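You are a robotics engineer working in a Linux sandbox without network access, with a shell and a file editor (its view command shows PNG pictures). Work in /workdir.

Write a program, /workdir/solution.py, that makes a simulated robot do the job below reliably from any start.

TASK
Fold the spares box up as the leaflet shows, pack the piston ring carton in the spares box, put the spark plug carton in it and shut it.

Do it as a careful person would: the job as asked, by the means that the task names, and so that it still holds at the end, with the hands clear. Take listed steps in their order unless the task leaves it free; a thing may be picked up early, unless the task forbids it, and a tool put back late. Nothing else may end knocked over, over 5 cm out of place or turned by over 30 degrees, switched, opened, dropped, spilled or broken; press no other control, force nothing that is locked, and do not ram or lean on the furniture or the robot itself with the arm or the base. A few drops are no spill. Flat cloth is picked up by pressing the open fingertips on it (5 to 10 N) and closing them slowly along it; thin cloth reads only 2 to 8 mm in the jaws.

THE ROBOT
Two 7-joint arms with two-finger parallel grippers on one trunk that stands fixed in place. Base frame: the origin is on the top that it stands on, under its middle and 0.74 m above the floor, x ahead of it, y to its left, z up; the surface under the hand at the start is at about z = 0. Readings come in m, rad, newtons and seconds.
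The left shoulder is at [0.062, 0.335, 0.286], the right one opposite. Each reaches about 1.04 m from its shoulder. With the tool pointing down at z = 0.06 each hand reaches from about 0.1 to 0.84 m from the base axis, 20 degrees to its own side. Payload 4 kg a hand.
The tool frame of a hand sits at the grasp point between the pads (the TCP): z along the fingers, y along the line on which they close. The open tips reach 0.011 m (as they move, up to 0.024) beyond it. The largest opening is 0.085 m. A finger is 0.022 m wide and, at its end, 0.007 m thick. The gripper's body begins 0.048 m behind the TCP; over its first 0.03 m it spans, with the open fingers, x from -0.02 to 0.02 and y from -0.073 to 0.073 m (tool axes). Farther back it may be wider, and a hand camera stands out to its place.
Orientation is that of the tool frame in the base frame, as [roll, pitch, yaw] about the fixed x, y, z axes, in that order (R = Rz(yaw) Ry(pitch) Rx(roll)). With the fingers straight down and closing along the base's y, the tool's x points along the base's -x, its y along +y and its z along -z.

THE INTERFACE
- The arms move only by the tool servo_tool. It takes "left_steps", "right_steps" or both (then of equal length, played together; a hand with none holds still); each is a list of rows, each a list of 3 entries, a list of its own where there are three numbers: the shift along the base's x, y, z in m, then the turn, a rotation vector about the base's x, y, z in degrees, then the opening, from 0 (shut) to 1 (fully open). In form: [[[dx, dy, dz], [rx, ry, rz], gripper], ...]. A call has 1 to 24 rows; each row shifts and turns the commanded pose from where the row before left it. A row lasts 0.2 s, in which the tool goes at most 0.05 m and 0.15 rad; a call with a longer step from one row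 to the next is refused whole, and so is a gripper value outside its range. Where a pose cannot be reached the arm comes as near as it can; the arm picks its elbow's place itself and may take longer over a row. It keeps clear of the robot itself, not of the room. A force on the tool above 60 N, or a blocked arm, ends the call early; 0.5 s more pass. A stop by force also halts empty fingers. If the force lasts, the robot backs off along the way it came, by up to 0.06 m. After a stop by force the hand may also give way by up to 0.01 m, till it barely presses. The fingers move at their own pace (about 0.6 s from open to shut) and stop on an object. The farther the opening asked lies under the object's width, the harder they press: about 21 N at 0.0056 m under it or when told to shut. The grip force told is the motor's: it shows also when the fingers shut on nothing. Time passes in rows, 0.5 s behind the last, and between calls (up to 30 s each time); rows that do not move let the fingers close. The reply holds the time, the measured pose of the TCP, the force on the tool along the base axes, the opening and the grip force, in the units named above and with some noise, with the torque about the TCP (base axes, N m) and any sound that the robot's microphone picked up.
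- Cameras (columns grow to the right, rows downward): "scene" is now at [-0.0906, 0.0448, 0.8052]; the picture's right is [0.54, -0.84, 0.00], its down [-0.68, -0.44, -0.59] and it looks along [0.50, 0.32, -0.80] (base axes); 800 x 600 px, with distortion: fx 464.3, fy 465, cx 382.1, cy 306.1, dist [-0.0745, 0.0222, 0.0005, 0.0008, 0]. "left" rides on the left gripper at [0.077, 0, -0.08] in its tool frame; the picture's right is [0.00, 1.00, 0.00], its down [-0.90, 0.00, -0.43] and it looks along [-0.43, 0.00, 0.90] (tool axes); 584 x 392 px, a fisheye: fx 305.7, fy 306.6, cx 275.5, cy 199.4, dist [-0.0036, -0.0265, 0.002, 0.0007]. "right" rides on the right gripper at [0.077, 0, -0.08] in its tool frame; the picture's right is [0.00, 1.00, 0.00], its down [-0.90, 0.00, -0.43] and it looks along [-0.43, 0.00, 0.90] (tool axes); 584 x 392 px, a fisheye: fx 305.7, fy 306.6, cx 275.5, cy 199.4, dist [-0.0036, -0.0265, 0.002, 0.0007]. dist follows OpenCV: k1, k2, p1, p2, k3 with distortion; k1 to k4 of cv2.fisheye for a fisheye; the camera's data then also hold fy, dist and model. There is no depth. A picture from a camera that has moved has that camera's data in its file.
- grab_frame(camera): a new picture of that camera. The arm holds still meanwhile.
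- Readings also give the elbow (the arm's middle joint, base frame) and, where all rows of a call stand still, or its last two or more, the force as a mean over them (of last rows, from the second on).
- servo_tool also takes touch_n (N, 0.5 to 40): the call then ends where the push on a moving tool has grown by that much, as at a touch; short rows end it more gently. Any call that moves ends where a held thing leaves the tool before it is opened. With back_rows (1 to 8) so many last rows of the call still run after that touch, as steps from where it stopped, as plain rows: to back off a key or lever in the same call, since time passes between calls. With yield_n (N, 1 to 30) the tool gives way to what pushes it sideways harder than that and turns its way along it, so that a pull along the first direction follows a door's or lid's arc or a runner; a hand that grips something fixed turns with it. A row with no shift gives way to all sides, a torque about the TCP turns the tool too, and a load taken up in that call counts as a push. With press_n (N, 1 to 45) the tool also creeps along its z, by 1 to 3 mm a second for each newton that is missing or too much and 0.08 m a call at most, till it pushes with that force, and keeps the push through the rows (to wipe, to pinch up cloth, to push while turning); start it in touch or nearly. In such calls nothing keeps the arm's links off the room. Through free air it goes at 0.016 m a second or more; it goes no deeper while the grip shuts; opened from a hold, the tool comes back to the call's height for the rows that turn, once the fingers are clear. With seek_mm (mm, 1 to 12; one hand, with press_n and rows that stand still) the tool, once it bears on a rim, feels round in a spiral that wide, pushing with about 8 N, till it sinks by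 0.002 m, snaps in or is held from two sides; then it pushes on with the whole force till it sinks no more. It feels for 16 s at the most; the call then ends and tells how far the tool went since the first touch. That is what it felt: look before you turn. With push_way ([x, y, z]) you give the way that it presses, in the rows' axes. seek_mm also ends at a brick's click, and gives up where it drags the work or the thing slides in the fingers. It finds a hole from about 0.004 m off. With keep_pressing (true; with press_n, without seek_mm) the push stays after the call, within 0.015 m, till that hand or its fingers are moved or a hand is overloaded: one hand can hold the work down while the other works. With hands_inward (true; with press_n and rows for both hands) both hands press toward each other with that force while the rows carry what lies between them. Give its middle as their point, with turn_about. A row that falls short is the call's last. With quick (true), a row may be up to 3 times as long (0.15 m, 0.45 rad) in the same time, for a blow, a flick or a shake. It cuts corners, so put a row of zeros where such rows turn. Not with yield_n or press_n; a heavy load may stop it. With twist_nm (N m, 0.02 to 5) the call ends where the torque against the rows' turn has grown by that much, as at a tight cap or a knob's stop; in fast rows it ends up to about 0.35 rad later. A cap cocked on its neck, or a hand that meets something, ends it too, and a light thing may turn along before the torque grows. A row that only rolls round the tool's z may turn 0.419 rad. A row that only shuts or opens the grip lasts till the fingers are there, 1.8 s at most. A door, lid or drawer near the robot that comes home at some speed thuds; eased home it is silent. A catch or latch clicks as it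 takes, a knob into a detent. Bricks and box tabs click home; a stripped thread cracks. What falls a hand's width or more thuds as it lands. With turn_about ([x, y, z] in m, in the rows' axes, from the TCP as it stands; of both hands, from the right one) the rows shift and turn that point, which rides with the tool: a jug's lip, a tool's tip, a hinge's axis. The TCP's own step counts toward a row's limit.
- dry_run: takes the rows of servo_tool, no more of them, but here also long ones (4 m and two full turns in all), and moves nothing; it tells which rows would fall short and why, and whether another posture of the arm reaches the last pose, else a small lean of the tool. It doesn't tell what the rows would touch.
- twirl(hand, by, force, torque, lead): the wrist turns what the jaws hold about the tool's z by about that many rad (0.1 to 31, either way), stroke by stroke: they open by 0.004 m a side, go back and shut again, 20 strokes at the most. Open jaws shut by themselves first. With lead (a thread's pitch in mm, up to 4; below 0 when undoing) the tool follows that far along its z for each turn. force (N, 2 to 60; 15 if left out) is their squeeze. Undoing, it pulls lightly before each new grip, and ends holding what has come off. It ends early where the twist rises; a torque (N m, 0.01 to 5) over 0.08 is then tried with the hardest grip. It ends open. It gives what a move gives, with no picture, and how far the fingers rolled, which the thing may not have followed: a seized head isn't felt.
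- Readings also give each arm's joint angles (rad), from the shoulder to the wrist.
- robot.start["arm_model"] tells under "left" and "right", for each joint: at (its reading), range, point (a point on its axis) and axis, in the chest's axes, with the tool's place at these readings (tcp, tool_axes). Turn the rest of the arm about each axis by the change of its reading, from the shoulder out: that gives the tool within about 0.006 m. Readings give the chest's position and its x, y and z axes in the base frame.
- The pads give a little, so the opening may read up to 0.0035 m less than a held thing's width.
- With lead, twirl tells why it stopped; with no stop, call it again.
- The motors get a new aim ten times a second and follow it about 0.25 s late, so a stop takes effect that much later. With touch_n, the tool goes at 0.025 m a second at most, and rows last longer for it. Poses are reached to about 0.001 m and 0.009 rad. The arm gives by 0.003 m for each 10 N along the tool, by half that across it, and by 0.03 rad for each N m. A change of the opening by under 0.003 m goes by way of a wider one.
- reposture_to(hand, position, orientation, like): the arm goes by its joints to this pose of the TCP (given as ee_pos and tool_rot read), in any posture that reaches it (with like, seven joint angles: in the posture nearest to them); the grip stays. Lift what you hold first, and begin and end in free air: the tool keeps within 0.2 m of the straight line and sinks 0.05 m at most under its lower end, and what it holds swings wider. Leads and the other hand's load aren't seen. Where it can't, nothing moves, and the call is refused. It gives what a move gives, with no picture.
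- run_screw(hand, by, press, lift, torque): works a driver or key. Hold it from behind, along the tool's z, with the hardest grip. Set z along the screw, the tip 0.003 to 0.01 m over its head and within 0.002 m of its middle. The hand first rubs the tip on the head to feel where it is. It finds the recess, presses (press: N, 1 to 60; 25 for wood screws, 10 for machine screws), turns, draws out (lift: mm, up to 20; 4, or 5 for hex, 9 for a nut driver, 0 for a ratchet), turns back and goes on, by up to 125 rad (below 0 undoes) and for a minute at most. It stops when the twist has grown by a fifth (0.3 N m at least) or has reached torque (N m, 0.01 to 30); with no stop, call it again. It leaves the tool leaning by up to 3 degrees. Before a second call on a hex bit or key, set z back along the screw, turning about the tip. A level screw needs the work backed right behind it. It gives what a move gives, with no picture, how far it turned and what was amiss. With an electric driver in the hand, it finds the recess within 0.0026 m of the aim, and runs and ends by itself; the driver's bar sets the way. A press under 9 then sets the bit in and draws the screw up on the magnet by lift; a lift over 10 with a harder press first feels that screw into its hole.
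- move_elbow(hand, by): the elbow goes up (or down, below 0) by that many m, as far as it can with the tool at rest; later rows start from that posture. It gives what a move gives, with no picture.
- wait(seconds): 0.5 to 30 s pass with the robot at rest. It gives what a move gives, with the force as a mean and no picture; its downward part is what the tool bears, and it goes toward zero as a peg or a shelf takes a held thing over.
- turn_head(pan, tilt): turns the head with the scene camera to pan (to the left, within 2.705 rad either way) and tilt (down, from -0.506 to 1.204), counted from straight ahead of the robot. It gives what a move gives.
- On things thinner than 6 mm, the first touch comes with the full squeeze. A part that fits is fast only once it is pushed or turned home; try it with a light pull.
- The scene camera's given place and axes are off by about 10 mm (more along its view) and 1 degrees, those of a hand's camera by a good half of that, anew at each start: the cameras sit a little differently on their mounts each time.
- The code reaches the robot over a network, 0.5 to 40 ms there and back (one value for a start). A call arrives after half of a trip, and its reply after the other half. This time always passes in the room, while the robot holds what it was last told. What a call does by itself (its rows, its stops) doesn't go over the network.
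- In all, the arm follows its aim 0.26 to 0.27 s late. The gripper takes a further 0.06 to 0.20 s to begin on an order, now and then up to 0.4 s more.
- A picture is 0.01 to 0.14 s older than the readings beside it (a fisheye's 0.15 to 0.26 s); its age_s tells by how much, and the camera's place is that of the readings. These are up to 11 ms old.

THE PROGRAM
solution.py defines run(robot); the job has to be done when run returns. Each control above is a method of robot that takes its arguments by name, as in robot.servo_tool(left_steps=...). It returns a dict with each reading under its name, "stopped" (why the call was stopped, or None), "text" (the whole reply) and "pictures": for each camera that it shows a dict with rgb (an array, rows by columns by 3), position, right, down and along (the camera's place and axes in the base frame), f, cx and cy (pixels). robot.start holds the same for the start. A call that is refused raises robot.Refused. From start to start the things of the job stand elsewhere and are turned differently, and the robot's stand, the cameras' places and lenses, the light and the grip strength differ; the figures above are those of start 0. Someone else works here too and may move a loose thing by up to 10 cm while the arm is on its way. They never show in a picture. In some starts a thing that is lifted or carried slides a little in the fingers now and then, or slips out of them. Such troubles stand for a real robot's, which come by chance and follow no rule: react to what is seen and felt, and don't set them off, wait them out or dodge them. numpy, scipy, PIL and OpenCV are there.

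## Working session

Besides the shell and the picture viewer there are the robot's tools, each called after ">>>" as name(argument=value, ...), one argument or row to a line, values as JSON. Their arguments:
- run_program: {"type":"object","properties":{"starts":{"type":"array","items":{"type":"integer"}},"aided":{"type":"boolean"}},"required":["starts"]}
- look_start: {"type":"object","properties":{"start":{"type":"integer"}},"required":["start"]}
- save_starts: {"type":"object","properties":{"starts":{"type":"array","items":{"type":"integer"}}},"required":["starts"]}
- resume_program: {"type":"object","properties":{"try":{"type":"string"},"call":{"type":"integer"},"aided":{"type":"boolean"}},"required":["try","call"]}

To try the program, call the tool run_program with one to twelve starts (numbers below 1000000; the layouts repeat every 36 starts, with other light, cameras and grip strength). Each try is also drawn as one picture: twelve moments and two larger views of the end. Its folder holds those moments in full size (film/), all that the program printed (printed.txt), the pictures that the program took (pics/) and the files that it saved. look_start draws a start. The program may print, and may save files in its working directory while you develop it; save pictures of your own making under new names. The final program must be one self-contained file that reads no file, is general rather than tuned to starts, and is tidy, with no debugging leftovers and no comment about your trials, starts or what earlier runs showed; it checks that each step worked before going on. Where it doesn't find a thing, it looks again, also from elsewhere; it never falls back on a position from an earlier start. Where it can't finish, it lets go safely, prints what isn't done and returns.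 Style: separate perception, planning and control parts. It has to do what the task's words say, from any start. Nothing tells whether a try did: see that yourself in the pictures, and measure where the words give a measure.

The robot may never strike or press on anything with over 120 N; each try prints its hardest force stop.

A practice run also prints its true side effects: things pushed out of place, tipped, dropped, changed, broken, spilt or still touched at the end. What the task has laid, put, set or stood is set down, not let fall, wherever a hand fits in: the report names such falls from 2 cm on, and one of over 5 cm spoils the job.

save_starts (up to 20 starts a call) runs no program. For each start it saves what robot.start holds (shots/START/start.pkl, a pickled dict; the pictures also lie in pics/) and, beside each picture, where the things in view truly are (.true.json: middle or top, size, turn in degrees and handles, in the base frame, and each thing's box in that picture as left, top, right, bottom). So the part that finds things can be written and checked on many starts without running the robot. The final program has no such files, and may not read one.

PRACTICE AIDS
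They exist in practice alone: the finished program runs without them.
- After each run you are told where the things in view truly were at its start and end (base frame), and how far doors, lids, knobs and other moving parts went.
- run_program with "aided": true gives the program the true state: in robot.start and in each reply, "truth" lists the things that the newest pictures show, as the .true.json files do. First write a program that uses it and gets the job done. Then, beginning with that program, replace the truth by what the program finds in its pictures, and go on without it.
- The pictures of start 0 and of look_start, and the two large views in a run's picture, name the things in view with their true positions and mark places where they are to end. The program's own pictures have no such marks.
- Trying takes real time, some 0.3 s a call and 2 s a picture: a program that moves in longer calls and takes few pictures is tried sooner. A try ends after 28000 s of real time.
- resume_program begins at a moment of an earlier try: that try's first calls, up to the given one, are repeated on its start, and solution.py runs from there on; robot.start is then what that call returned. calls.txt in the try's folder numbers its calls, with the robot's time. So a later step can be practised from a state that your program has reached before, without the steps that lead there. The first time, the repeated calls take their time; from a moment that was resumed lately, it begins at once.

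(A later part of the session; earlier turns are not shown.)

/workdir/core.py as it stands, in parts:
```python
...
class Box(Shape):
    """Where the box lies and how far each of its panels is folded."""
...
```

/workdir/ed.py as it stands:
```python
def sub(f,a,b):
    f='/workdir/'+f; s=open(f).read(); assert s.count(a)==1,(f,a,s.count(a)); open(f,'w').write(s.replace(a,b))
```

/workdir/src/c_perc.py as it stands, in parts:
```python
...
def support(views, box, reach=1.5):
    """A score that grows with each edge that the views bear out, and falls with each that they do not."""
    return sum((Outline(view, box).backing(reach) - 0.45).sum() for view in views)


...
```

```bash
cd /workdir; for s in 3 22; do echo "#### $s"; grep -n -B32 -A16 FAILED runs/068_start$s/log.txt | cut -c1-230; done
```

```text
#### 3
192-169 370s meet_edge/shift r(188,-17,0.3) F(6,0,3) 
193-170 371s meet_edge/shift r(188,-17,0.3) F(7,-0,3) 
194-171 375s fold_front/curl_front r(114,-17,79) F(2,-2,2) fw=35 wt=55 iw=14 
195-172 378s fold_front/curl_front r(204,-18,29) fw=13 wt=25 iw=1 
196-173 381s fold_front/raise_front r(176,-18,26) F(2,-1,2) wt=27 
197-174 386s fold_front/raise_front r(40,-18,65) F(2,0,3) fw=91 wt=63 iw=12 ffe=94 nfe=94 
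198-175 387s fold_front/raise_front r(39,-18,65) F(3,1,3) 
199-176 391s fold_front/raise_front r(61,-19,57) F(-0,0,3) w48 fw=88 wt=76 iw=10 nfe=93 
200-177 393s fold_front/roll_front r(55,-18,9.7) F(-1,1,4) w38 L(-3,-2,26) fw=90 wt=98 iw=49 fs=90 ffe=92 ns=90 
201-178 395s fold_front/roll_front r(58,-18,7.5) F(-2,3,1) w29 L(-2,-1,24) iw=59 nfe=91 
202-179 397s fold_front/roll_front r(63,-18,7.8) F(-3,2,1) w20 L(-1,-2,25) fw=89 wt=80 iw=87 ffe=90 
203-180 398s fold_front/roll_front r(68,-18,8.4) F(-1,1,2) w10 L(-1,-3,24) wt=72 iw=108 
204-181 400s fold_front/roll_front r(68,-18,8.3) F(0,-3,9) w10 L(-2,-3,24) 
205-182 401s fold_front/roll_front r(68,-18,4.8) w30 L(-1,-2,23) wt=76 iw=103 ns=89 
206-183 402s roll_front/shift r(69,-19,73) w30 L(-1,-2,24) 
207-184 404s fold_front/click_tabs r(66,-19,62) 
208-185 406s fold_front/click_tabs r(65,-18,56) F(-0,-4,10) wt=81 iw=98 fs=89 heard: click, click
209-186 406s click_tabs/shift r(66,-19,77) 
210-187 410s fly/fly r(345,-128,150) 
211-188 414s fly/fly l(-0.2,-21,187) 
212-189 0s inspect v189_left.pkl
213-  SEE 1 search err(-1.3,-1.2,-0.4d) ag0.96 fw=88/90(0.93) wt=61/81(0.94) iw=100/98(0.00)
214-== the front wall 482s fw=90 wt=81 iw=98 fs=89 ffe=90 fbe=91 ns=89 nfe=90 nbe=90
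215-190 420s fly/fly l(-0.8,87,75) w35 
216-191 0s draw/confirm v191_left.pkl
217-  FIT confirm err(-2.7,-1.3,-0.4d) ag0.68/78
218-192 423s draw/lower l(-1.1,87,22) w35 
219-193 425s make_ready/draw l(-1.0,86,22) w3 
220-194 430s make_ready/draw l(-1.9,88,22) w3 
221-195 431s make_ready/draw l(-2.8,88,75) w34 
222-196 436s fly/fly l(-2.0,-19,187) 
223-197 0s make_ready/inspect v197_left.pkl
224:FAILED the far wing ~~~~~~~~~~^^
225-  File "/workdir/core.py", line 1284, in inspect
226-    box = recognise(views, self.guesses(), list(panels))
227-  File "/workdir/harness.py", line 89, in recognise
228-    n=p.searches; b=rec(views,box,panels); t=p.truth()
229-                    ~~~^^^^^^^^^^^^^^^^^^
230-  File "/workdir/core.py", line 640, in recognise
231-    best = best_of([best], search_folds(views, best, panels))
232-                           ~~~~~~~~~~~~^^^^^^^^^^^^^^^^^^^^^
233-  File "/workdir/harness.py", line 95, in g
234-    def g(*a): p.searches+=1; return f(*a)
235-                                     ~^^^^
236-  File "/workdir/core.py", line 626, in search_folds
237-    box = trials[0]
238-          ~~~~~~^^^
239-IndexError: list index out of range
240-
#### 22
166-145 319s meet_edge/shift r(189,-18,0.2) F(6,3,1) box(-0,-0,-1d) 
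167-146 320s meet_edge/shift r(189,-18,0.2) F(7,3,1) box(-0,-0,-1d) 
168-147 324s fold_front/curl_front r(116,-18,79) F(3,0,0) box(-0,-0,-1d) fw=32 wt=59 iw=14 
169-148 327s fold_front/curl_front r(206,-19,28) box(-0,-0,-1d) fw=11 wt=27 iw=1 
170-149 330s fold_front/raise_front r(178,-18,25) box(-0,-0,-1d) 
171-150 336s fold_front/raise_front r(41,-18,66) F(3,-0,2) box(-0,-0,-1d) fw=91 wt=62 iw=10 ffe=94 nfe=92 
172-151 336s fold_front/raise_front r(41,-18,66) F(3,-0,3) box(-0,-0,-1d) 
173-152 340s fold_front/raise_front r(62,-19,57) F(-1,-0,3) w48 box(-0,-0,-1d) fw=88 wt=75 
174-153 342s fold_front/roll_front r(57,-19,9.3) F(-2,1,2) w38 L(-3,-2,24) box(-0,-0,-1d) fw=90 wt=98 iw=51 fs=90 ffe=92 ns=90 
175-154 344s fold_front/roll_front r(59,-20,6.5) F(-4,1,-0) w29 L(-1,-2,24) box(-0,-0,-1d) iw=60 ffe=91 nfe=91 
176-155 346s fold_front/roll_front r(64,-20,7.3) F(-3,1,1) w20 L(-1,-2,24) box(1,0,-1d) fw=89 wt=79 iw=88 
177-156 348s fold_front/roll_front r(69,-20,7.9) F(-2,-0,3) w9 L(-2,-1,25) wt=72 iw=108 fs=88 ns=89 
178-157 349s fold_front/roll_front r(69,-19,7.8) F(-1,-5,9) w9 L(-1,-1,24) 
179-158 351s fold_front/roll_front r(69,-19,5.6) w30 L(-1,-1,24) wt=76 iw=103 
180-159 352s roll_front/shift r(69,-18,75) w30 L(-1,-1,24) 
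181-160 353s fold_front/click_tabs r(67,-19,62) 
182-161 355s fold_front/click_tabs r(66,-18,56) F(-0,-3,10) wt=81 iw=98 heard: click, click
183-162 356s click_tabs/shift r(69,-19,77) F(1,-0,-2) 
184-163 359s fly/fly r(344,-134,151) 
185-164 363s fly/fly l(-0.3,-22,185) 
186-165 0s inspect v165_left.pkl
187-  SEE 1 search err(-0.5,0.0,-0.1d) ag0.95 fw=88/90(0.95) wt=66/81(0.94) iw=95/98(0.00)
188-== the front wall 418s fw=90 wt=81 iw=98 fs=89 ffe=90 fbe=89 ns=89 nfe=90 nbe=89
189-166 370s fly/fly l(1.2,87,74) w34 
190-167 0s draw/confirm v167_left.pkl
191-  FIT confirm err(-0.2,0.0,-0.2d) ag0.83/58
192-168 373s draw/lower l(0.2,87,21) w34 
193-169 374s make_ready/draw l(-0.0,87,21) w3 
194-170 379s make_ready/draw l(0.5,87,21) w3 
195-171 381s make_ready/draw l(-0.3,87,74) w34 
196-172 385s fly/fly l(1.6,-18,186) 
197-173 0s make_ready/inspect v173_left.pkl
198:FAILED the far wing ~~~~~~~~~~^^
199-  File "/workdir/core.py", line 1284, in inspect
200-    box = recognise(views, self.guesses(), list(panels))
201-  File "/workdir/harness.py", line 89, in recognise
202-    n=p.searches; b=rec(views,box,panels); t=p.truth()
203-                    ~~~^^^^^^^^^^^^^^^^^^
204-  File "/workdir/core.py", line 640, in recognise
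205-    best = best_of([best], search_folds(views, best, panels))
206-                           ~~~~~~~~~~~~^^^^^^^^^^^^^^^^^^^^^
207-  File "/workdir/harness.py", line 95, in g
208-    def g(*a): p.searches+=1; return f(*a)
209-                                     ~^^^^
210-  File "/workdir/core.py", line 626, in search_folds
211-    box = trials[0]
212-          ~~~~~~^^^
213-IndexError: list index out of range
214-
```

```bash
cd /workdir; sed -n 215,400p src/c_perc.py
```

```text
    _, rough = match_carton(view, carton, Frame(view.middle, 90), 0, 0.4, 0.003, np.arange(-90, 90, 7.5))
    by_a_wall = any(gap_between(carton_outline(carton, rough), wall) < 0.012 for wall in walls)
    return max(map(refine, (0, 35, 55, 75) if by_a_wall else (0,)), key=lambda found: found[1])


def clutter_in(views, middle, margin=0.0):
    """A function that gives, for an outline near `middle`, how much fine detail each of its cells shows.

    The views may be out of register by up to `margin`.
    """
    cell, reach, maps = 0.002, 0.36, []
    for view in views:
        rgb, known = view.plan(middle, reach, cell, 0)
        shades = np.log(rgb + 30)
        detail = np.abs(cv2.GaussianBlur(shades, (0, 0), 1) - cv2.GaussianBlur(shades, (0, 0), 4)).max(axis=2)
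        maps.append(np.where(known, cv2.dilate(detail * known, np.ones((2 * round(margin / cell) + 1,) * 2)), 1))
    detail = np.min(maps, axis=0)

    def clutter(outline):
        mask = np.zeros(detail.shape, np.uint8)
        cv2.fillConvexPoly(mask, np.round((outline[:, :2] - middle[:2] + reach) / cell).astype(np.int32), 1)
        return detail[mask > 0]

    return clutter


# ----------------------------------------------------------------------------- fitting the box

class Outline:
    """The edges of a box that a view ought to show.

    Most show as a fall from the card's colour to the table's, or to the dark of a cut face.  On
    raised panels the cuts across the flutes show as a rippled band instead, and a face that lies
    in the shade shows as a rise in brightness.
    """

    def __init__(self, view, box):
        self.view = view
        R, t = self._placements(box)
        turns, shifts = R[EDGES.panel], t[EDGES.panel]
        faces, outward = turns[:, :, 2], np.einsum("nij,nj->ni", turns, EDGES.outward)
        rays = np.einsum("nij,nj->ni", turns, EDGES.spot) + shifts - view.eye
        pixel = np.linalg.norm(rays, axis=1) / view.picture["f"]
        cut_width = EDGES.cut * -dot(unit(rays), outward) * CARD / pixel
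        rippled = (cut_width > 1.8) & (np.abs(EDGES.outward[:, 1]) > 0.8) & (np.abs(faces[:, 2]) < 0.7)
        to_face = -np.sign(dot(faces, rays)) * ~rippled
        spots = EDGES.spot + CARD / 2 * np.where(EDGES.cut[:, None], to_face[:, None] * UP, EDGES.outward)
        points = np.einsum("nij,nj->ni", turns, spots) + shifts

        rays, along = points - view.eye, np.cross(faces, outward)
        across = unit(np.cross(rays, along))
        across *= (np.sign(dot(across, outward)) * pixel)[:, None]
        inside, owner = self._first_hits(R, t, rays - 2.5 * across)
        outside, _ = self._first_hits(R, t, rays + 3 * across)
        slack = 0.003 / np.linalg.norm(rays, axis=1)
        falls = np.isfinite(inside) & (np.isinf(outside) | (cut_width > 1.3) & (outside > 1 + slack))
        keep = (np.where(rippled, outside > 1 - slack, falls) & ((owner == EDGES.panel) | (inside > 1 - slack))
                & view.shows(points + 3 * across) & view.shows(points - 3 * across))

        self.panel, self.spots, self.rippled, points = EDGES.panel[keep], spots[keep], rippled[keep], points[keep]
        self.raised = points[:, 2] > 0.012
        self.pixels = view.pixels(points)
        self.stride = view.pixels(points + 0.0012 * along[keep]) - self.pixels
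        self.normals = unit(self.stride[:, ::-1] * (1, -1))
        self.normals *= np.sign(dot(self.normals, view.pixels(points + across[keep]) - self.pixels))[:, None]

    @staticmethod
    def _placements(box):
        return map(np.array, zip(*box.placements().values()))

    def _first_hits(self, R, t, rays):
        """At what multiple of its length each ray first meets the card, and on which panel."""
        depths = np.full((len(PANELS), len(rays)), np.inf)
        for index, (normals, limits) in enumerate(PANEL_BOUNDS):
            eye, ways = (self.view.eye - t[index]) @ R[index], rays @ R[index]
            depth = (np.clip(eye[2], 0, CARD) - eye[2]) / (ways[:, 2] + 1e-12)
            hit = (depth > 0) & ((eye[:2] + depth[:, None] * ways[:, :2]) @ normals.T < limits + 0.0004).all(axis=1)
            depths[index, hit] = depth[hit]
        return depths.min(axis=0), depths.argmin(axis=0)

    def find(self, reach):
        """How many pixels off each spot its edge lies, and how clear it is (0 to 1)."""
        if not len(self.pixels):
            return np.zeros(0), np.zeros(0)
        offsets = np.arange(-reach - 2, reach + 2.1, 0.5)
        middle = self.pixels[:, None] + offsets[:, None] * self.normals[:, None]
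        lines = np.array([cv2.remap(self.view.rgb, (middle + k * self.stride[:, None]).astype(np.float32),
                                    None, cv2.INTER_LINEAR) for k in range(-4, 5)])
        tint, brightness, green = card_tint(lines).mean(axis=0), lines[..., 1].mean(axis=0), lines[:, :, 2:-2, 1]
        rise = 0.2 * self.raised[:, None] * (brightness[:, 4:] - brightness[:, :-4])
        ripple = np.abs(green[:-4] - 2 * green[2:-2] + green[4:]).mean(axis=0)
        signal = np.where(self.rippled[:, None], ripple, np.maximum(tint[:, :-4] - tint[:, 4:], rise))
        full = np.where(self.rippled[:, None], 0.25 * green.mean(axis=0) + 2, 0.2 * tint[:, :-4] + 2)
        before, top, after = signal[:, :-2], signal[:, 1:-1], signal[:, 2:]
        clear = np.clip(top / np.maximum(full[:, 1:-1], 2), 0, 1) * ((top >= before) & (top > after))
        offsets = offsets[3:-3] + np.clip(0.25 * (before - after) / np.minimum(before - 2 * top + after, -1e-6), -1, 1)
        best = np.arange(len(top)), (clear * np.abs(top) ** 0.5 * np.exp(-0.5 * (offsets / reach) ** 2)).argmax(axis=1)
        return offsets[best], clear[best]

    def drift(self, box):
        """How far the spots move across their edges when the box, or the view's mount, is changed."""
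        R, t = self._placements(box)
        points = np.einsum("nij,nj->ni", R[self.panel], self.spots) + t[self.panel]
        return dot(self.view.pixels(points) - self.pixels, self.normals)

    def backing(self, reach=1.5):
        """For each spot, from 0 to 1, how well the picture bears it out."""
        offsets, clear = self.find(reach)
        return clear * (np.abs(offsets) <= reach)


def fit_box(views, box, loose=(), calibrate=False, reaches=(10, 6, 3, 2)):
    """Adjust the box's place and folds, and on request the camera's mount, to the edges in view."""
    names = [name for name in PANELS if name in loose or abs(box.angles[name]) > 3]
    doubt = np.r_[0.01, 0.01, 3, [12 if name in loose else 3 for name in names], MOUNT_DOUBT[:6 * calibrate]]
    start, given, change = box, views[0].mount, np.zeros(len(doubt))

    def apply(change):
        amounts = change * doubt
        for view in views if calibrate else ():
            view.mount = given + amounts[-6:]
        return start.changed(start.frame.moved(*amounts[:3]),
                             {name: start.angles[name] + by for name, by in zip(names, amounts[3:])})

    def drift(outlines, change):
        changed = apply(change)
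        return np.concatenate([outline.drift(changed) for outline in outlines])

    for reach in reaches:
        outlines = [Outline(view, box) for view in views]
        offsets, clear = map(np.concatenate, zip(*(outline.find(reach) for outline in outlines)))
        slopes = np.column_stack([drift(outlines, change + 0.01 * way) / 0.01 for way in np.eye(len(doubt))])
        step = np.zeros(len(doubt))
        for spread in np.geomspace(reach, max(0.6, reach / 6), 8):
            weighted = slopes.T * clear / (1 + ((offsets - slopes @ step) / spread) ** 2) ** 2
            step = np.linalg.solve(weighted @ slopes + np.eye(len(doubt)), weighted @ offsets - change)
        change += step
        box = apply(change)
    return box


def agreement(views, box, panels=PANELS):
    """The share of these panels' edges, and of those that hang on them, that the views bear out."""
    wanted = set(panels)
    for name, panel in PANELS.items():
        if panel.parent in wanted:
            wanted.add(name)
    indices = [index for index, name in enumerate(PANELS) if name in wanted]
    outlines = [Outline(view, box) for view in views]
    backing = np.concatenate([outline.backing()[np.isin(outline.panel, indices)] for outline in outlines])
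    return backing.sum() / (len(backing) + 1)


def support(views, box, reach=1.5):
    """A score that grows with each edge that the views bear out, and falls with each that they do not."""
    return sum((Outline(view, box).backing(reach) - 0.45).sum() for view in views)


def search_folds(views, box, panels):
    """Try the panels at all angles, two at a time; give the few boxes that the views bear out best."""
    for names in dict.fromkeys((tuple(panels[:2]), tuple(panels[-2:]))):
        trials = [box.changed(angles=zip(names, angles)) for angles in product(range(-10, 106, 5), repeat=len(names))]
        trials = sorted(filter(Box.can_rest, trials), key=lambda trial: -support(views, trial, 3))
        box = trials[0]
    return trials[:4]


def recognise(views, guesses, panels):
    """The box as the views show it, with `panels` at whatever angles they stand; None if in doubt."""
    def certainty(box):
        return min([agreement(views, box) - 0.1, *(agreement(views, box, [name]) for name in leading_panels(panels))])

    def best_of(known, starts):
        boxes = known + [fit_box(views, start, panels) for start in starts]
        return max(boxes, key=lambda box: support(views, box) + 1.5 * (box in known))

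    best = best_of([], guesses)
    best = best_of([best], search_folds(views, best, panels))
    if certainty(best) < SURE:
        best = best_of([best], [search_box(views[-1], guess, 0.12, range(-60, 61, 3))[0] for guess in guesses])
        best = best_of([best], search_folds(views, guesses[-1].changed(best.frame), panels))
    return best if certainty(best) > PLAUSIBLE else None
```

```bash
cd /workdir; sed -n 1,38p src/g_job.py; sed -n 86,170p src/g_job.py; sed -n 1,58p src/b_model.py; sed -n 95,125p src/b_model.py
```

```text
# ============================================================================= the job

class Job:
    """Goes through the leaflet's steps; looks at the outcome of each and repeats it if need be."""

    def __init__(self, robot):
        self.arms = Arms(robot)
        self.watch = Watch(robot, self.arms)
        self.folder = Folder(self.arms, self.watch)
        self.carrier = Carrier(self.arms, self.watch)
        self.leaflet_home = None                # known once the leaflet has to make way

    def stages(self):
        def fold(name, place, act, angles, slack):
            return name, partial(self.fold, name, place, act, angles, slack)

        folder = self.folder
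        return [
            ("finding the blank", self.find_blank),
            ("finding the cartons", self.watch.find_cartons),
            ("getting the blank within reach", self.bring_out),
            fold("the far side", None, partial(folder.fold_far, FAR_SIDE),
                 {"far side": 85, "far back ear": -10, "far front ear": -10}, 4),
            fold("the near side", TRAY_PLACE, partial(folder.fold_near, NEAR_SIDE),
                 {"near side": 85, "near back ear": -10, "near front ear": -10}, 4),
            fold("the near ears", TRAY_PLACE, folder.fold_near_ears, {"near back ear": 89, "near front ear": 89}, 10),
            fold("the far ears", TRAY_PLACE, folder.fold_far_ears, {"far back ear": 89, "far front ear": 89}, 10),
            fold("the front wall", TRAY_PLACE, folder.fold_front,
                 {"front wall": 90, "wall top": 81, "inner wall": 98}, 15),
            fold("the far wing", LID_PLACE, partial(folder.fold_far, FAR_WING), {"far wing": 90}, 4.5),
            fold("the near wing", LID_PLACE, partial(folder.fold_near, NEAR_WING), {"near wing": 90}, 4.5),
            fold("the lid's flap", LID_PLACE, folder.fold_flap, {"flap": 58}, 15),
            fold("the back wall", LID_PLACE, folder.raise_lid, {"back wall": 45, "lid": 10}, 15),
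            *((f"packing the {carton.name}", partial(self.pack, carton)) for carton in CARTONS),
            ("shutting the lid", self.shut),
            ("tidying up", self.put_leaflet_back),
        ]


    def bring_out(self):
        watch = self.watch
        if not lies_awkwardly(watch.box):
            return
        way_out, fruitless = route(watch.box.frame, TURNING_PLACE, LID_END), 0
        for _ in range(6 * TRIES):
            self.make_ready(None)
            before = watch.box.frame
            self.attempt(self.folder.nudge, *best_nudge(before, way_out, fruitless))
            watch.inspect()
            fruitless = fruitless + 1 if watch.box.frame.near(before, 0.01, 3) else 0
            if watch.box.frame.near(TURNING_PLACE, 0.04, 8):
                return
        raise Unfinished("the blank could not be brought within reach of both hands")

    def make_ready(self, place, parking=True):
        """Set aside the cartons that are in the way, and draw the box to `place` if one is asked."""
        watch = self.watch
        for _ in range(2 * TRIES):
            in_the_way = parking and cartons_in_the_way(watch.box, watch.cartons)
            if in_the_way:
                self.attempt(self.carrier.park, in_the_way[0])
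            elif place and not watch.box.frame.near(place, 0.012, 4):
                self.attempt(self.folder.draw, place)
            else:
                return
            watch.inspect()
        raise Unfinished("the working place could not be put in order")

    def fold(self, name, place, act, angles, slack):
        for tried in range(TRIES):
            self.make_ready(place)
            smooth = self.attempt(act)
            if smooth:
                self.watch.expect(angles=angles)
            self.watch.inspect(angles)
            lacking = max(angles[panel] - self.watch.box.angles[panel] for panel in leading_panels(angles))
            if lacking < slack + tried and (smooth or tried):
                return
        raise Unfinished(f"{name} would not stay folded")

    def is_packed(self, carton):
        return carton in self.watch.in_view and lies_inside(carton, self.watch.cartons[carton], self.watch.box)

    def pack(self, carton):
        for tried in range(TRIES + 2):
            smooth = self.attempt(self.carrier.pack, carton)
            self.watch.inspect()
            if self.is_packed(carton) and (smooth or tried >= TRIES - 1):
                return
        raise Unfinished(f"the {carton.name} could not be laid in the box")

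    def shut(self):
        for carton in CARTONS:
            if not self.is_packed(carton):
                self.pack(carton)
        angles = {"back wall": 88, "lid": 92}
        for _ in range(TRIES):
            if not is_tucked_in(self.watch.box):
                self.make_ready(LID_PLACE, parking=False)
            if self.attempt(self.folder.shut_lid):
                self.watch.expect(angles=angles)
            self.watch.inspect(angles)
            if is_shut(self.watch.box) and not self.watch.in_view:
                return
        raise Unfinished("the lid would not stay shut")


def run(robot):
    job = Job(robot)
    stages = job.stages()
    for index, (_, work) in enumerate(stages):
        try:
            work()
        except (Unfinished, Setback, robot.Refused) as trouble:
            job.arms.withdraw()
            print(f"Stopped, because {trouble}. Not done: {', '.join(name for name, _ in stages[index:])}.")
            return
    print("The spares box is folded, packed and shut.")
# ============================================================================= the things of the job

CARD = 0.003                                    # thickness; the creases lie half-way up
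FRONT, BACK, SIDE = 0.0715, -0.0716, 0.0865     # where the walls' creases lie
WALL, WALL_TOP, INNER_WALL, LID, FLAP, WING = 0.051, 0.0069, 0.0493, 0.1332, 0.0433, 0.0435
LID_SIDE, LID_END = 0.082, -0.299
RIM = 0.054                                     # height of the folded walls

Panel = namedtuple("Panel", "parent crease outward outline")
Carton = namedtuple("Carton", "name size tint berth")


def draw_blank():
    """The die-cut blank: each panel with its parent, a point of its crease and its outline."""
    def panel(parent, crease, outward, outline):
        corners = np.array(outline, float) / 1000
        if cv2.contourArea(corners.astype(np.float32), oriented=True) < 0:
            corners = corners[::-1]
        return Panel(parent, vec(*crease, CARD / 2), heading(outward), corners)

    def both_sides(half):
        return half + [(u, -v) for u, v in reversed(half)]

    panels = {
        "base": panel(None, (0, 0), 0, both_sides([(-71.6, 86.5), (71.5, 86.5)])),
        "front wall": panel("base", (FRONT, 0), 0, both_sides([(71.5, 88), (122.5, 88)])),
        "wall top": panel("front wall", (0.1225, 0), 0, both_sides([(122.5, 82), (129.4, 82)])),
        "inner wall": panel("wall top", (0.1294, 0), 0, both_sides(
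            [(129.4, 82), (178.7, 82), (178.7, 63), (181.5, 63), (181.5, 30), (178.7, 30)])),
        "back wall": panel("base", (BACK, 0), 180, both_sides([(-71.6, 86.8), (-122.5, 86.8)])),
        "lid": panel("back wall", (-0.1225, 0), 180, both_sides([(-122.5, 82), (-255.7, 82)])),
        "flap": panel("lid", (-0.2557, 0), 180, both_sides([(-255.7, 77.5), (-299, 66)])),
    }
    for side, s in (("far", 1), ("near", -1)):
        panels[f"{side} side"] = panel(
            "base", (0, s * SIDE), s * 90,
            [(-68.3, s * 86.5), (68.3, s * 86.5), (68.3, s * 137.5), (-68.3, s * 137.5)])
        for end, f in (("front", 1), ("back", -1)):
            ear = [(68.3, 89.8), (127.6 + f, 89.8), (127.6 + f, 124.4), (109.4, 135.5), (68.3, 135.5)]
            panels[f"{side} {end} ear"] = panel(
                f"{side} side", (f * 0.0683, 0), 90 - 90 * f, [(f * u, s * v) for u, v in ear])
        wing = [(-125, 82), (-132, 94.5), (-146, 108.6), (-174, 125.5), (-231, 125.5), (-248.5, 82)]
        panels[f"{side} wing"] = panel("lid", (0, s * LID_SIDE), s * 90, [(u, s * v) for u, v in wing])
    return panels


PANELS = draw_blank()
CARTONS = (Carton("piston ring carton", (0.070, 0.050, 0.018), (-1, 0, 1), (-0.004, 0.024)),
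           Carton("spark plug carton", (0.088, 0.024, 0.022), (0, 1, -1), (-0.004, -0.037)))


def leading_panels(names):
    """Those of the panels that do not hang on another one of them."""
    return [name for name in names if PANELS[name].parent not in names]


class Shape:
    """A thing made of flat polygons."""
        return Box(frame or self.frame, {**self.angles, **dict(angles)})

    def placements(self):
        """For each panel the turn and shift that take it from the drawing into the base frame."""
        placed = {}
        for name, panel in PANELS.items():
            if panel.parent is None:
                placed[name] = self.frame.R, self.frame.origin
                continue
            R, t = placed[panel.parent]
            fold = turned(np.cross(panel.outward, UP), self.angles[name])
            placed[name] = R @ fold, t + R @ (panel.crease - fold @ panel.crease)
        return placed

    def polygons(self):
        return [np.insert(PANELS[name].outline, 2, CARD, axis=1) @ R.T + t
                for name, (R, t) in self.placements().items()]

    def walls(self):
        """The panels that stand up from the table."""
        return [polygon for polygon in self.polygons() if polygon[:, 2].max() > 0.012]

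    def can_rest(self):
        """Only its tabs keep the front wall upright, so the inner wall has to be rolled in then."""
        return self.angles["front wall"] < 70 or self.angles["wall top"] + self.angles["inner wall"] > 165


def carton_outline(carton, place, margin=0.0):
    return footprint(place, carton.size[0] + 2 * margin, carton.size[1] + 2 * margin)
```

```bash
cd /workdir; python3 - <<'E'
from ed import sub
sub('src/c_perc.py','''        trials = sorted(filter(Box.can_rest, trials), key=lambda trial: -support(views, trial, 3))
''','''        trials = sorted([*filter(Box.can_rest, trials)] or trials, key=lambda trial: -support(views, trial, 3))
''')
E
./build.sh; cat build.sh; cat src/a_head.py src/d_control.py
```

```text
#!/bin/bash
cd /workdir; cat src/a_head.py src/b_model.py src/c_perc.py src/d_control.py src/e_plan.py src/f_watch.py src/f_skills.py src/g_job.py > core.py; python3 -c "import core"
"""Fold the spares box up from its flat blank, pack the two cartons in it and shut it.

Lengths are in metres, angles in degrees.  The box has a frame of its own: u points from the lid
to the front wall, v to the left of u, z up.  The "far" parts lie at +v, the "near" ones at -v.
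"""
import re
from collections import namedtuple
from contextlib import suppress
from functools import partial
from itertools import product, takewhile

import cv2
import numpy as np
from scipy.spatial.transform import Rotation

# ============================================================================= geometry

UP = np.array([0.0, 0.0, 1.0])
LEFT, RIGHT = "left", "right"


class Setback(Exception):
    """A step did not go as planned; it may be tried again after a new look."""


class Unfinished(Exception):
    """The job cannot be brought to its end."""


def vec(*values):
    return np.array(values, float)


def norm(v):
    return float(np.linalg.norm(v))


def unit(vectors):
    return vectors / (np.linalg.norm(vectors, axis=-1, keepdims=True) + 1e-12)


def dot(a, b):
    return (a * b).sum(axis=-1)


def turned(axis, angle):
    return cv2.Rodrigues(np.radians(angle) * np.asarray(axis, float))[0]


def rot_x(angle):
    return turned((1, 0, 0), angle)


def rot_y(angle):
    return turned((0, 1, 0), angle)


def rot_z(angle):
    return turned(UP, angle)


def heading(azimuth):
    return vec(np.cos(np.radians(azimuth)), np.sin(np.radians(azimuth)), 0)


def azimuth_of(v):
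    return float(np.degrees(np.arctan2(v[1], v[0])))


def wrap(angle, period=360):
    return (angle + period / 2) % period - period / 2


def slope(way, angle):
    """The level direction `way`, raised by `angle`."""
    return way * np.cos(np.radians(angle)) + UP * np.sin(np.radians(angle))


class Frame:
    """A place and heading on the table."""

    def __init__(self, xy, yaw):
        self.origin = vec(xy[0], xy[1], 0)
        self.yaw = float(yaw)
        self.R = rot_z(yaw)

    def world(self, points):
        return self.origin + np.asarray(points, float) @ self.R.T

    def local(self, points):
        return (np.asarray(points, float) - self.origin) @ self.R

    def moved(self, du=0.0, dv=0.0, turn=0.0):
        return Frame(self.world((du, dv, 0)), self.yaw + turn)

    def near(self, other, distance, angle):
        return norm(self.origin - other.origin) < distance and abs(wrap(self.yaw - other.yaw)) < angle


def route(start, end, pivot=0.0, count=21):
    """Places from `start` to `end`, along which the point at u = `pivot` goes straight."""
    a, b = start.moved(pivot), end.moved(pivot)
    return [Frame(a.origin + k * (b.origin - a.origin), a.yaw + k * wrap(b.yaw - a.yaw)).moved(-pivot)
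            for k in np.linspace(0, 1, count)]


def hull(points):
    return cv2.convexHull(np.float32(points)[:, :2].copy())[:, 0].astype(float)


def footprint(place, length, width):
    return place.world([(a * length / 2, b * width / 2, 0) for a, b in ((1, 1), (-1, 1), (-1, -1), (1, -1))])


def gap_between(a, b):
    """The room between two convex outlines on the table; below zero where they overlap."""
    a, b = np.asarray(a)[:, :2], np.asarray(b)[:, :2]
    edges = np.vstack([np.roll(a, 1, axis=0) - a, np.roll(b, 1, axis=0) - b])
    normals = unit(edges[:, ::-1] * (1, -1))
    on_a, on_b = a @ normals.T, b @ normals.T
    return float(np.maximum(on_a.min(0) - on_b.max(0), on_b.min(0) - on_a.max(0)).max())


# ============================================================================= control

Pose = namedtuple("Pose", "p R opening")        # of a TCP in the base frame; the opening in metres

FULL_OPENING = 0.085
FINGER_WIDTH, FINGER_END = 0.022, 0.007
TOOL_DOWN = np.diag([-1.0, 1.0, -1.0])
SHOULDERS = {LEFT: vec(0.062, 0.335, 0.286), RIGHT: vec(0.062, -0.335, 0.286)}
UPPER_ARM, FOREARM, WRIST_TO_TCP = 0.421, 0.314, 0.31
# The trunk, the arms' bases and the idle right upper arm: x, y, radius, bottom and top.
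POSTS = ((-0.01, 0, 0.06, 0, 0.85), (0.062, 0.335, 0.055, 0, 0.36), (0.062, -0.335, 0.055, 0, 0.36),
         (0.13, -0.335, 0.08, 0.4, 0.7))


def tip_reach(opening):
    """How far the fingertips stand out beyond the TCP."""
    return float(np.interp(opening / FULL_OPENING, (0.25, 0.5, 0.75, 0.9, 1),
                           (0.0239, 0.022, 0.018, 0.0142, 0.0108)))


def attitude(camera, toward=0, lean=0):
    """Fingers down, the camera's side at azimuth `camera`, the hand leaning toward an azimuth."""
    return rot_z(toward) @ rot_y(lean) @ rot_z(camera + 180 - toward) @ TOOL_DOWN


def tip_pose(frame, point, R, opening=0.0):
    """The middle between the fingertips at `point`; point and attitude are given in `frame`."""
    R = frame.R @ R
    return Pose(frame.world(point) - R[:, 2] * tip_reach(opening), R, opening)


def tip_corners(R, across=(-FINGER_END, FINGER_END)):
    return np.array([R @ (x, y, 0) for x in (-FINGER_WIDTH / 2, FINGER_WIDTH / 2) for y in across])


def leading(corners, way):
    """The corner, or the middle of the edge, that comes first along `way`."""
    ahead = corners @ way
    weights = np.exp((ahead - ahead.max()) / 0.0015)
    point = weights @ corners / weights.sum()
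    return point + way * (ahead.max() - point @ way)


def touch_pose(frame, point, R, way):
    """Shut fingers that meet `point` with whatever corner comes first along `way`."""
    return tip_pose(frame, np.asarray(point) - leading(tip_corners(R), way), R)


def raised(pose, clearance):
    """The pose, lifted if need be till its fingertips are as high as `clearance` asks there."""
    tip = pose.p + pose.R[:, 2] * tip_reach(pose.opening)
    return pose._replace(p=pose.p + UP * max(0, clearance(tip) - tip[2]))


def wrist_of(pose):
    return pose.p - WRIST_TO_TCP * pose.R[:, 2]


def wrist_distance(hand, pose):
    return norm(wrist_of(pose) - SHOULDERS[hand])


def twist_of(hand, pose):
    """How far the camera's side is turned from pointing away from the shoulder."""
    return wrap(azimuth_of(pose.R[:, 0]) - azimuth_of(wrist_of(pose) - SHOULDERS[hand]))


def upper_arm_rise(hand, pose):
    """The slope of the upper arm when the elbow stands as high as it can."""
    reach = wrist_of(pose) - SHOULDERS[hand]
    spread = (UPPER_ARM ** 2 + reach @ reach - FOREARM ** 2) / (2 * UPPER_ARM * norm(reach))
    return float(np.degrees(np.arcsin(reach[2] / norm(reach)) + np.arccos(min(spread, 1))))


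def arm_spheres(hand, pose, elbow):
    """Spheres that cover an arm from the table to its wrist."""
    joints = [SHOULDERS[hand] * (1, 1, 0), SHOULDERS[hand], elbow, wrist_of(pose)]
    return np.insert(np.vstack([np.linspace(a, b, 8) for a, b in zip(joints, joints[1:])]), 3, 0.065, axis=1)


def leeway(pose):
    """How far the left hand is from the ends of its reach and from the robot's own posts."""
    x, y, z, radii = hand_spheres(pose, False).T
    reach = wrist_distance(LEFT, pose)
    return min(reach - 0.255, 0.73 - reach, wrist_of(pose)[0] - 0.1, *(
        (np.hypot(np.maximum(np.hypot(x - post_x, y - post_y) - radius, 0), z - z.clip(bottom, top)) - radii).min()
        for post_x, post_y, radius, bottom, top in POSTS))


def upright_posture(hand, pose):
    """Joint angles near those that reach `pose` with the elbow over the line from shoulder to wrist."""
    reach, mirror = wrist_of(pose) - SHOULDERS[hand], -1 if hand == LEFT else 1
    outward, rise = azimuth_of(reach), upper_arm_rise(hand, pose)
    bend = np.degrees(np.arccos(min(1, (reach @ reach - UPPER_ARM ** 2 - FOREARM ** 2) / (2 * UPPER_ARM * FOREARM))))
    return np.radians([mirror * outward, 90 - rise, 0, bend, 0, 90 + rise - bend, mirror * twist_of(hand, pose)])


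def blend(start, end, share):
    turn = Rotation.from_matrix(end.R @ start.R.T).as_rotvec()
    return Pose(start.p + (end.p - start.p) * share,
                Rotation.from_rotvec(turn * share).as_matrix() @ start.R,
                start.opening + (end.opening - start.opening) * share)


class Arms:
    """Moves the hands along paths of poses and keeps what they last felt and heard."""

    def __init__(self, robot):
        self.robot = robot
        self.reading = robot.start
        self.clicks = 0
        self.aim = {hand: self.measured(hand) for hand in SHOULDERS}

    def measured(self, hand):
        return Pose(np.array(self.reading[f"{hand}_ee_pos"], float),
                    Rotation.from_euler("xyz", self.reading[f"{hand}_tool_rot"]).as_matrix(),
                    min(FULL_OPENING, max(0.0, self.reading[f"{hand}_width"])))

    def tip(self, hand):
        pose = self.measured(hand)
        return pose.p + pose.R[:, 2] * tip_reach(pose.opening)

    def force(self, hand):
        return np.array(self.reading.get(f"{hand}_mean force", self.reading[f"{hand}_force"]), float)

    def wait(self, seconds):
        self._take(self.robot.wait(seconds=seconds))

    def straighten(self, hand):
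        """Stand the elbow up again; as the hand turns, it wanders toward the other arm."""
        if abs(self.reading[f"{hand}_joint angles"][2]) < 0.25:
            return
        pose = self.aim[hand]
        with suppress(self.robot.Refused):
            self._take(self.robot.reposture_to(
                hand=hand, position=pose.p.tolist(), orientation=Rotation.from_matrix(pose.R).as_euler("xyz").tolist(),
                like=upright_posture(hand, pose).tolist()))
            self.aim[hand] = self.measured(hand)._replace(opening=pose.opening)

    def _take(self, reading):
        self.reading = reading
        for heard in re.findall(r"heard:(.*)", reading["text"]):
            self.clicks += heard.count("click")

    def _rows(self, hand, path, step):
        rows, last = [], self.aim[hand]
        for pose in path:
            turn = Rotation.from_matrix(pose.R @ last.R.T).magnitude()
            count = max(1, int(np.ceil(max(norm(pose.p - last.p) / step, turn / 0.13) - 1e-6)))
            rows += [blend(last, pose, (k + 1) / count) for k in range(count)]
            last = pose
        return rows

    def move(self, hand, path, step=0.04, rest=0, touch=None):
        """Follow `path` at `step` a row, then keep still for `rest` rows.

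        With `touch` (N) the move ends at a contact, and tells whether there was one.
        """
        rows = self._rows(hand, path, step) + [path[-1]] * rest
        while rows:
            part, steps, last = rows[:24], [], self.aim[hand]
            for pose in part:
                turn = Rotation.from_matrix(pose.R @ last.R.T).as_rotvec(degrees=True)
                steps.append([(pose.p - last.p).tolist(), turn.tolist(),
                              float(np.clip(pose.opening / FULL_OPENING, 0, 1))])
                last = pose
            options = {"touch_n": touch} if touch else {}
            self._take(self.robot.servo_tool(**{f"{hand}_steps": steps}, **options))
            text, here = self.reading["text"], self.measured(hand)
            if not self.reading["stopped"] and "short by" not in text:
                self.aim[hand], rows = last, rows[24:]
                continue
            row = re.search(r"stopped in row (\d+)", text)
            done = min(int(row.group(1)), len(part)) if row else len(part)
            self.aim[hand] = here._replace(opening=part[done - 1].opening)
            if "left the tool" in text:         # such a stop also takes the other hand's push away
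                other = RIGHT if hand == LEFT else LEFT
                pushing = self.aim[other]
                self.aim[other] = self.measured(other)._replace(opening=pushing.opening)
                self.move(other, [pushing], step=0.005)
                rows = self._rows(hand, rows[done:], step)
            elif touch and "now lies on the row" in text:
                return True
            else:
                raise Setback(f"the {hand} hand was stopped or fell short")
        return False

    def shift(self, hand, by, **options):
        return self.move(hand, [self.aim[hand]._replace(p=self.aim[hand].p + by)], **options)

    def set_opening(self, hand, opening, rest=3):
        self.move(hand, [self.aim[hand]._replace(opening=opening)], rest=rest)

    def _swing(self, hand, start, end):
        """Poses from `start` to `end` that never turn the camera's side through the shoulder."""
        def split(pose, near):
            axis = np.cross(-UP, pose.R[:, 2])
            lean = axis / (norm(axis) + 1e-12) * np.arctan2(norm(axis), -pose.R[2, 2])
            camera = azimuth_of((Rotation.from_rotvec(-lean).as_matrix() @ pose.R)[:, 0])
            free = azimuth_of(wrist_of(pose) - SHOULDERS[hand]) + near
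            return lean, free + wrap(camera - free)

        twist = np.degrees(self.reading[f"{hand}_joint angles"][6])
        lean0, camera0 = split(start, -twist if hand == LEFT else twist)
        lean1, camera1 = split(end, 0)
        count = int(max(norm(end.p - start.p) / 0.035, abs(camera1 - camera0) / 30)) + 1
        return [blend(start, end, k)._replace(
            R=Rotation.from_rotvec(lean0 + (lean1 - lean0) * k).as_matrix()
            @ attitude(camera0 + (camera1 - camera0) * k)) for k in np.linspace(0, 1, count + 1)]

    def fly(self, hand, pose, clearance):
        """Through free air: up, across with the tips above `clearance(place)`, and down to `pose`."""
        across = self._swing(hand, raised(self.aim[hand], clearance), raised(pose, clearance))
        self.move(hand, [raised(passing, clearance) for passing in across] + [pose], rest=2)
        # Each stop in free air tells something of the arm's steady offset from its aim.
        offset = self.measured(hand).p - pose.p
        self.aim[hand] = pose._replace(p=pose.p + offset * np.interp(norm(offset), (0.004, 0.008), (0.4, 0.9)))

    def lower(self, hand, pose):
        """Go down to `pose` slowly, feeling for anything that has come in the way."""
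        if self.move(hand, [pose], step=0.005, rest=1, touch=6):
            raise Setback(f"something is in the {hand} hand's way")

    def withdraw(self):
        """Let go of the card and take both hands out of the work, the less loaded one first."""
        for hand in sorted(SHOULDERS, key=lambda hand: norm(self.force(hand))):
            with suppress(Setback):
                if self.measured(hand).opening > self.aim[hand].opening + 0.001:
                    self.set_opening(hand, self.measured(hand).opening + 0.015)
                along = self.aim[hand].R[:, 2]
                self.shift(hand, along * min(0, self.tip(hand)[2] - 0.19) / -along[2], step=0.015)

    def press(self, hand, newtons):
        """From just above the flat card, bear straight down on it."""
        lowest = self.tip(hand)[2] + tip_corners(self.aim[hand].R)[:, 2].min()
        self.shift(hand, UP * (CARD - newtons / 4500 - lowest), step=0.005, rest=2)
        for _ in range(5):
            missing = UP * newtons - self.force(hand)
            if abs(missing[2]) < 3.5 and norm(missing[:2]) < 3.5:
                return
            self.shift(hand, -missing / (3000, 3000, 2200), step=0.005, rest=2)
        if self.force(hand)[2] < 0.6 * newtons:
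            raise Setback("the box could not be held down")
```

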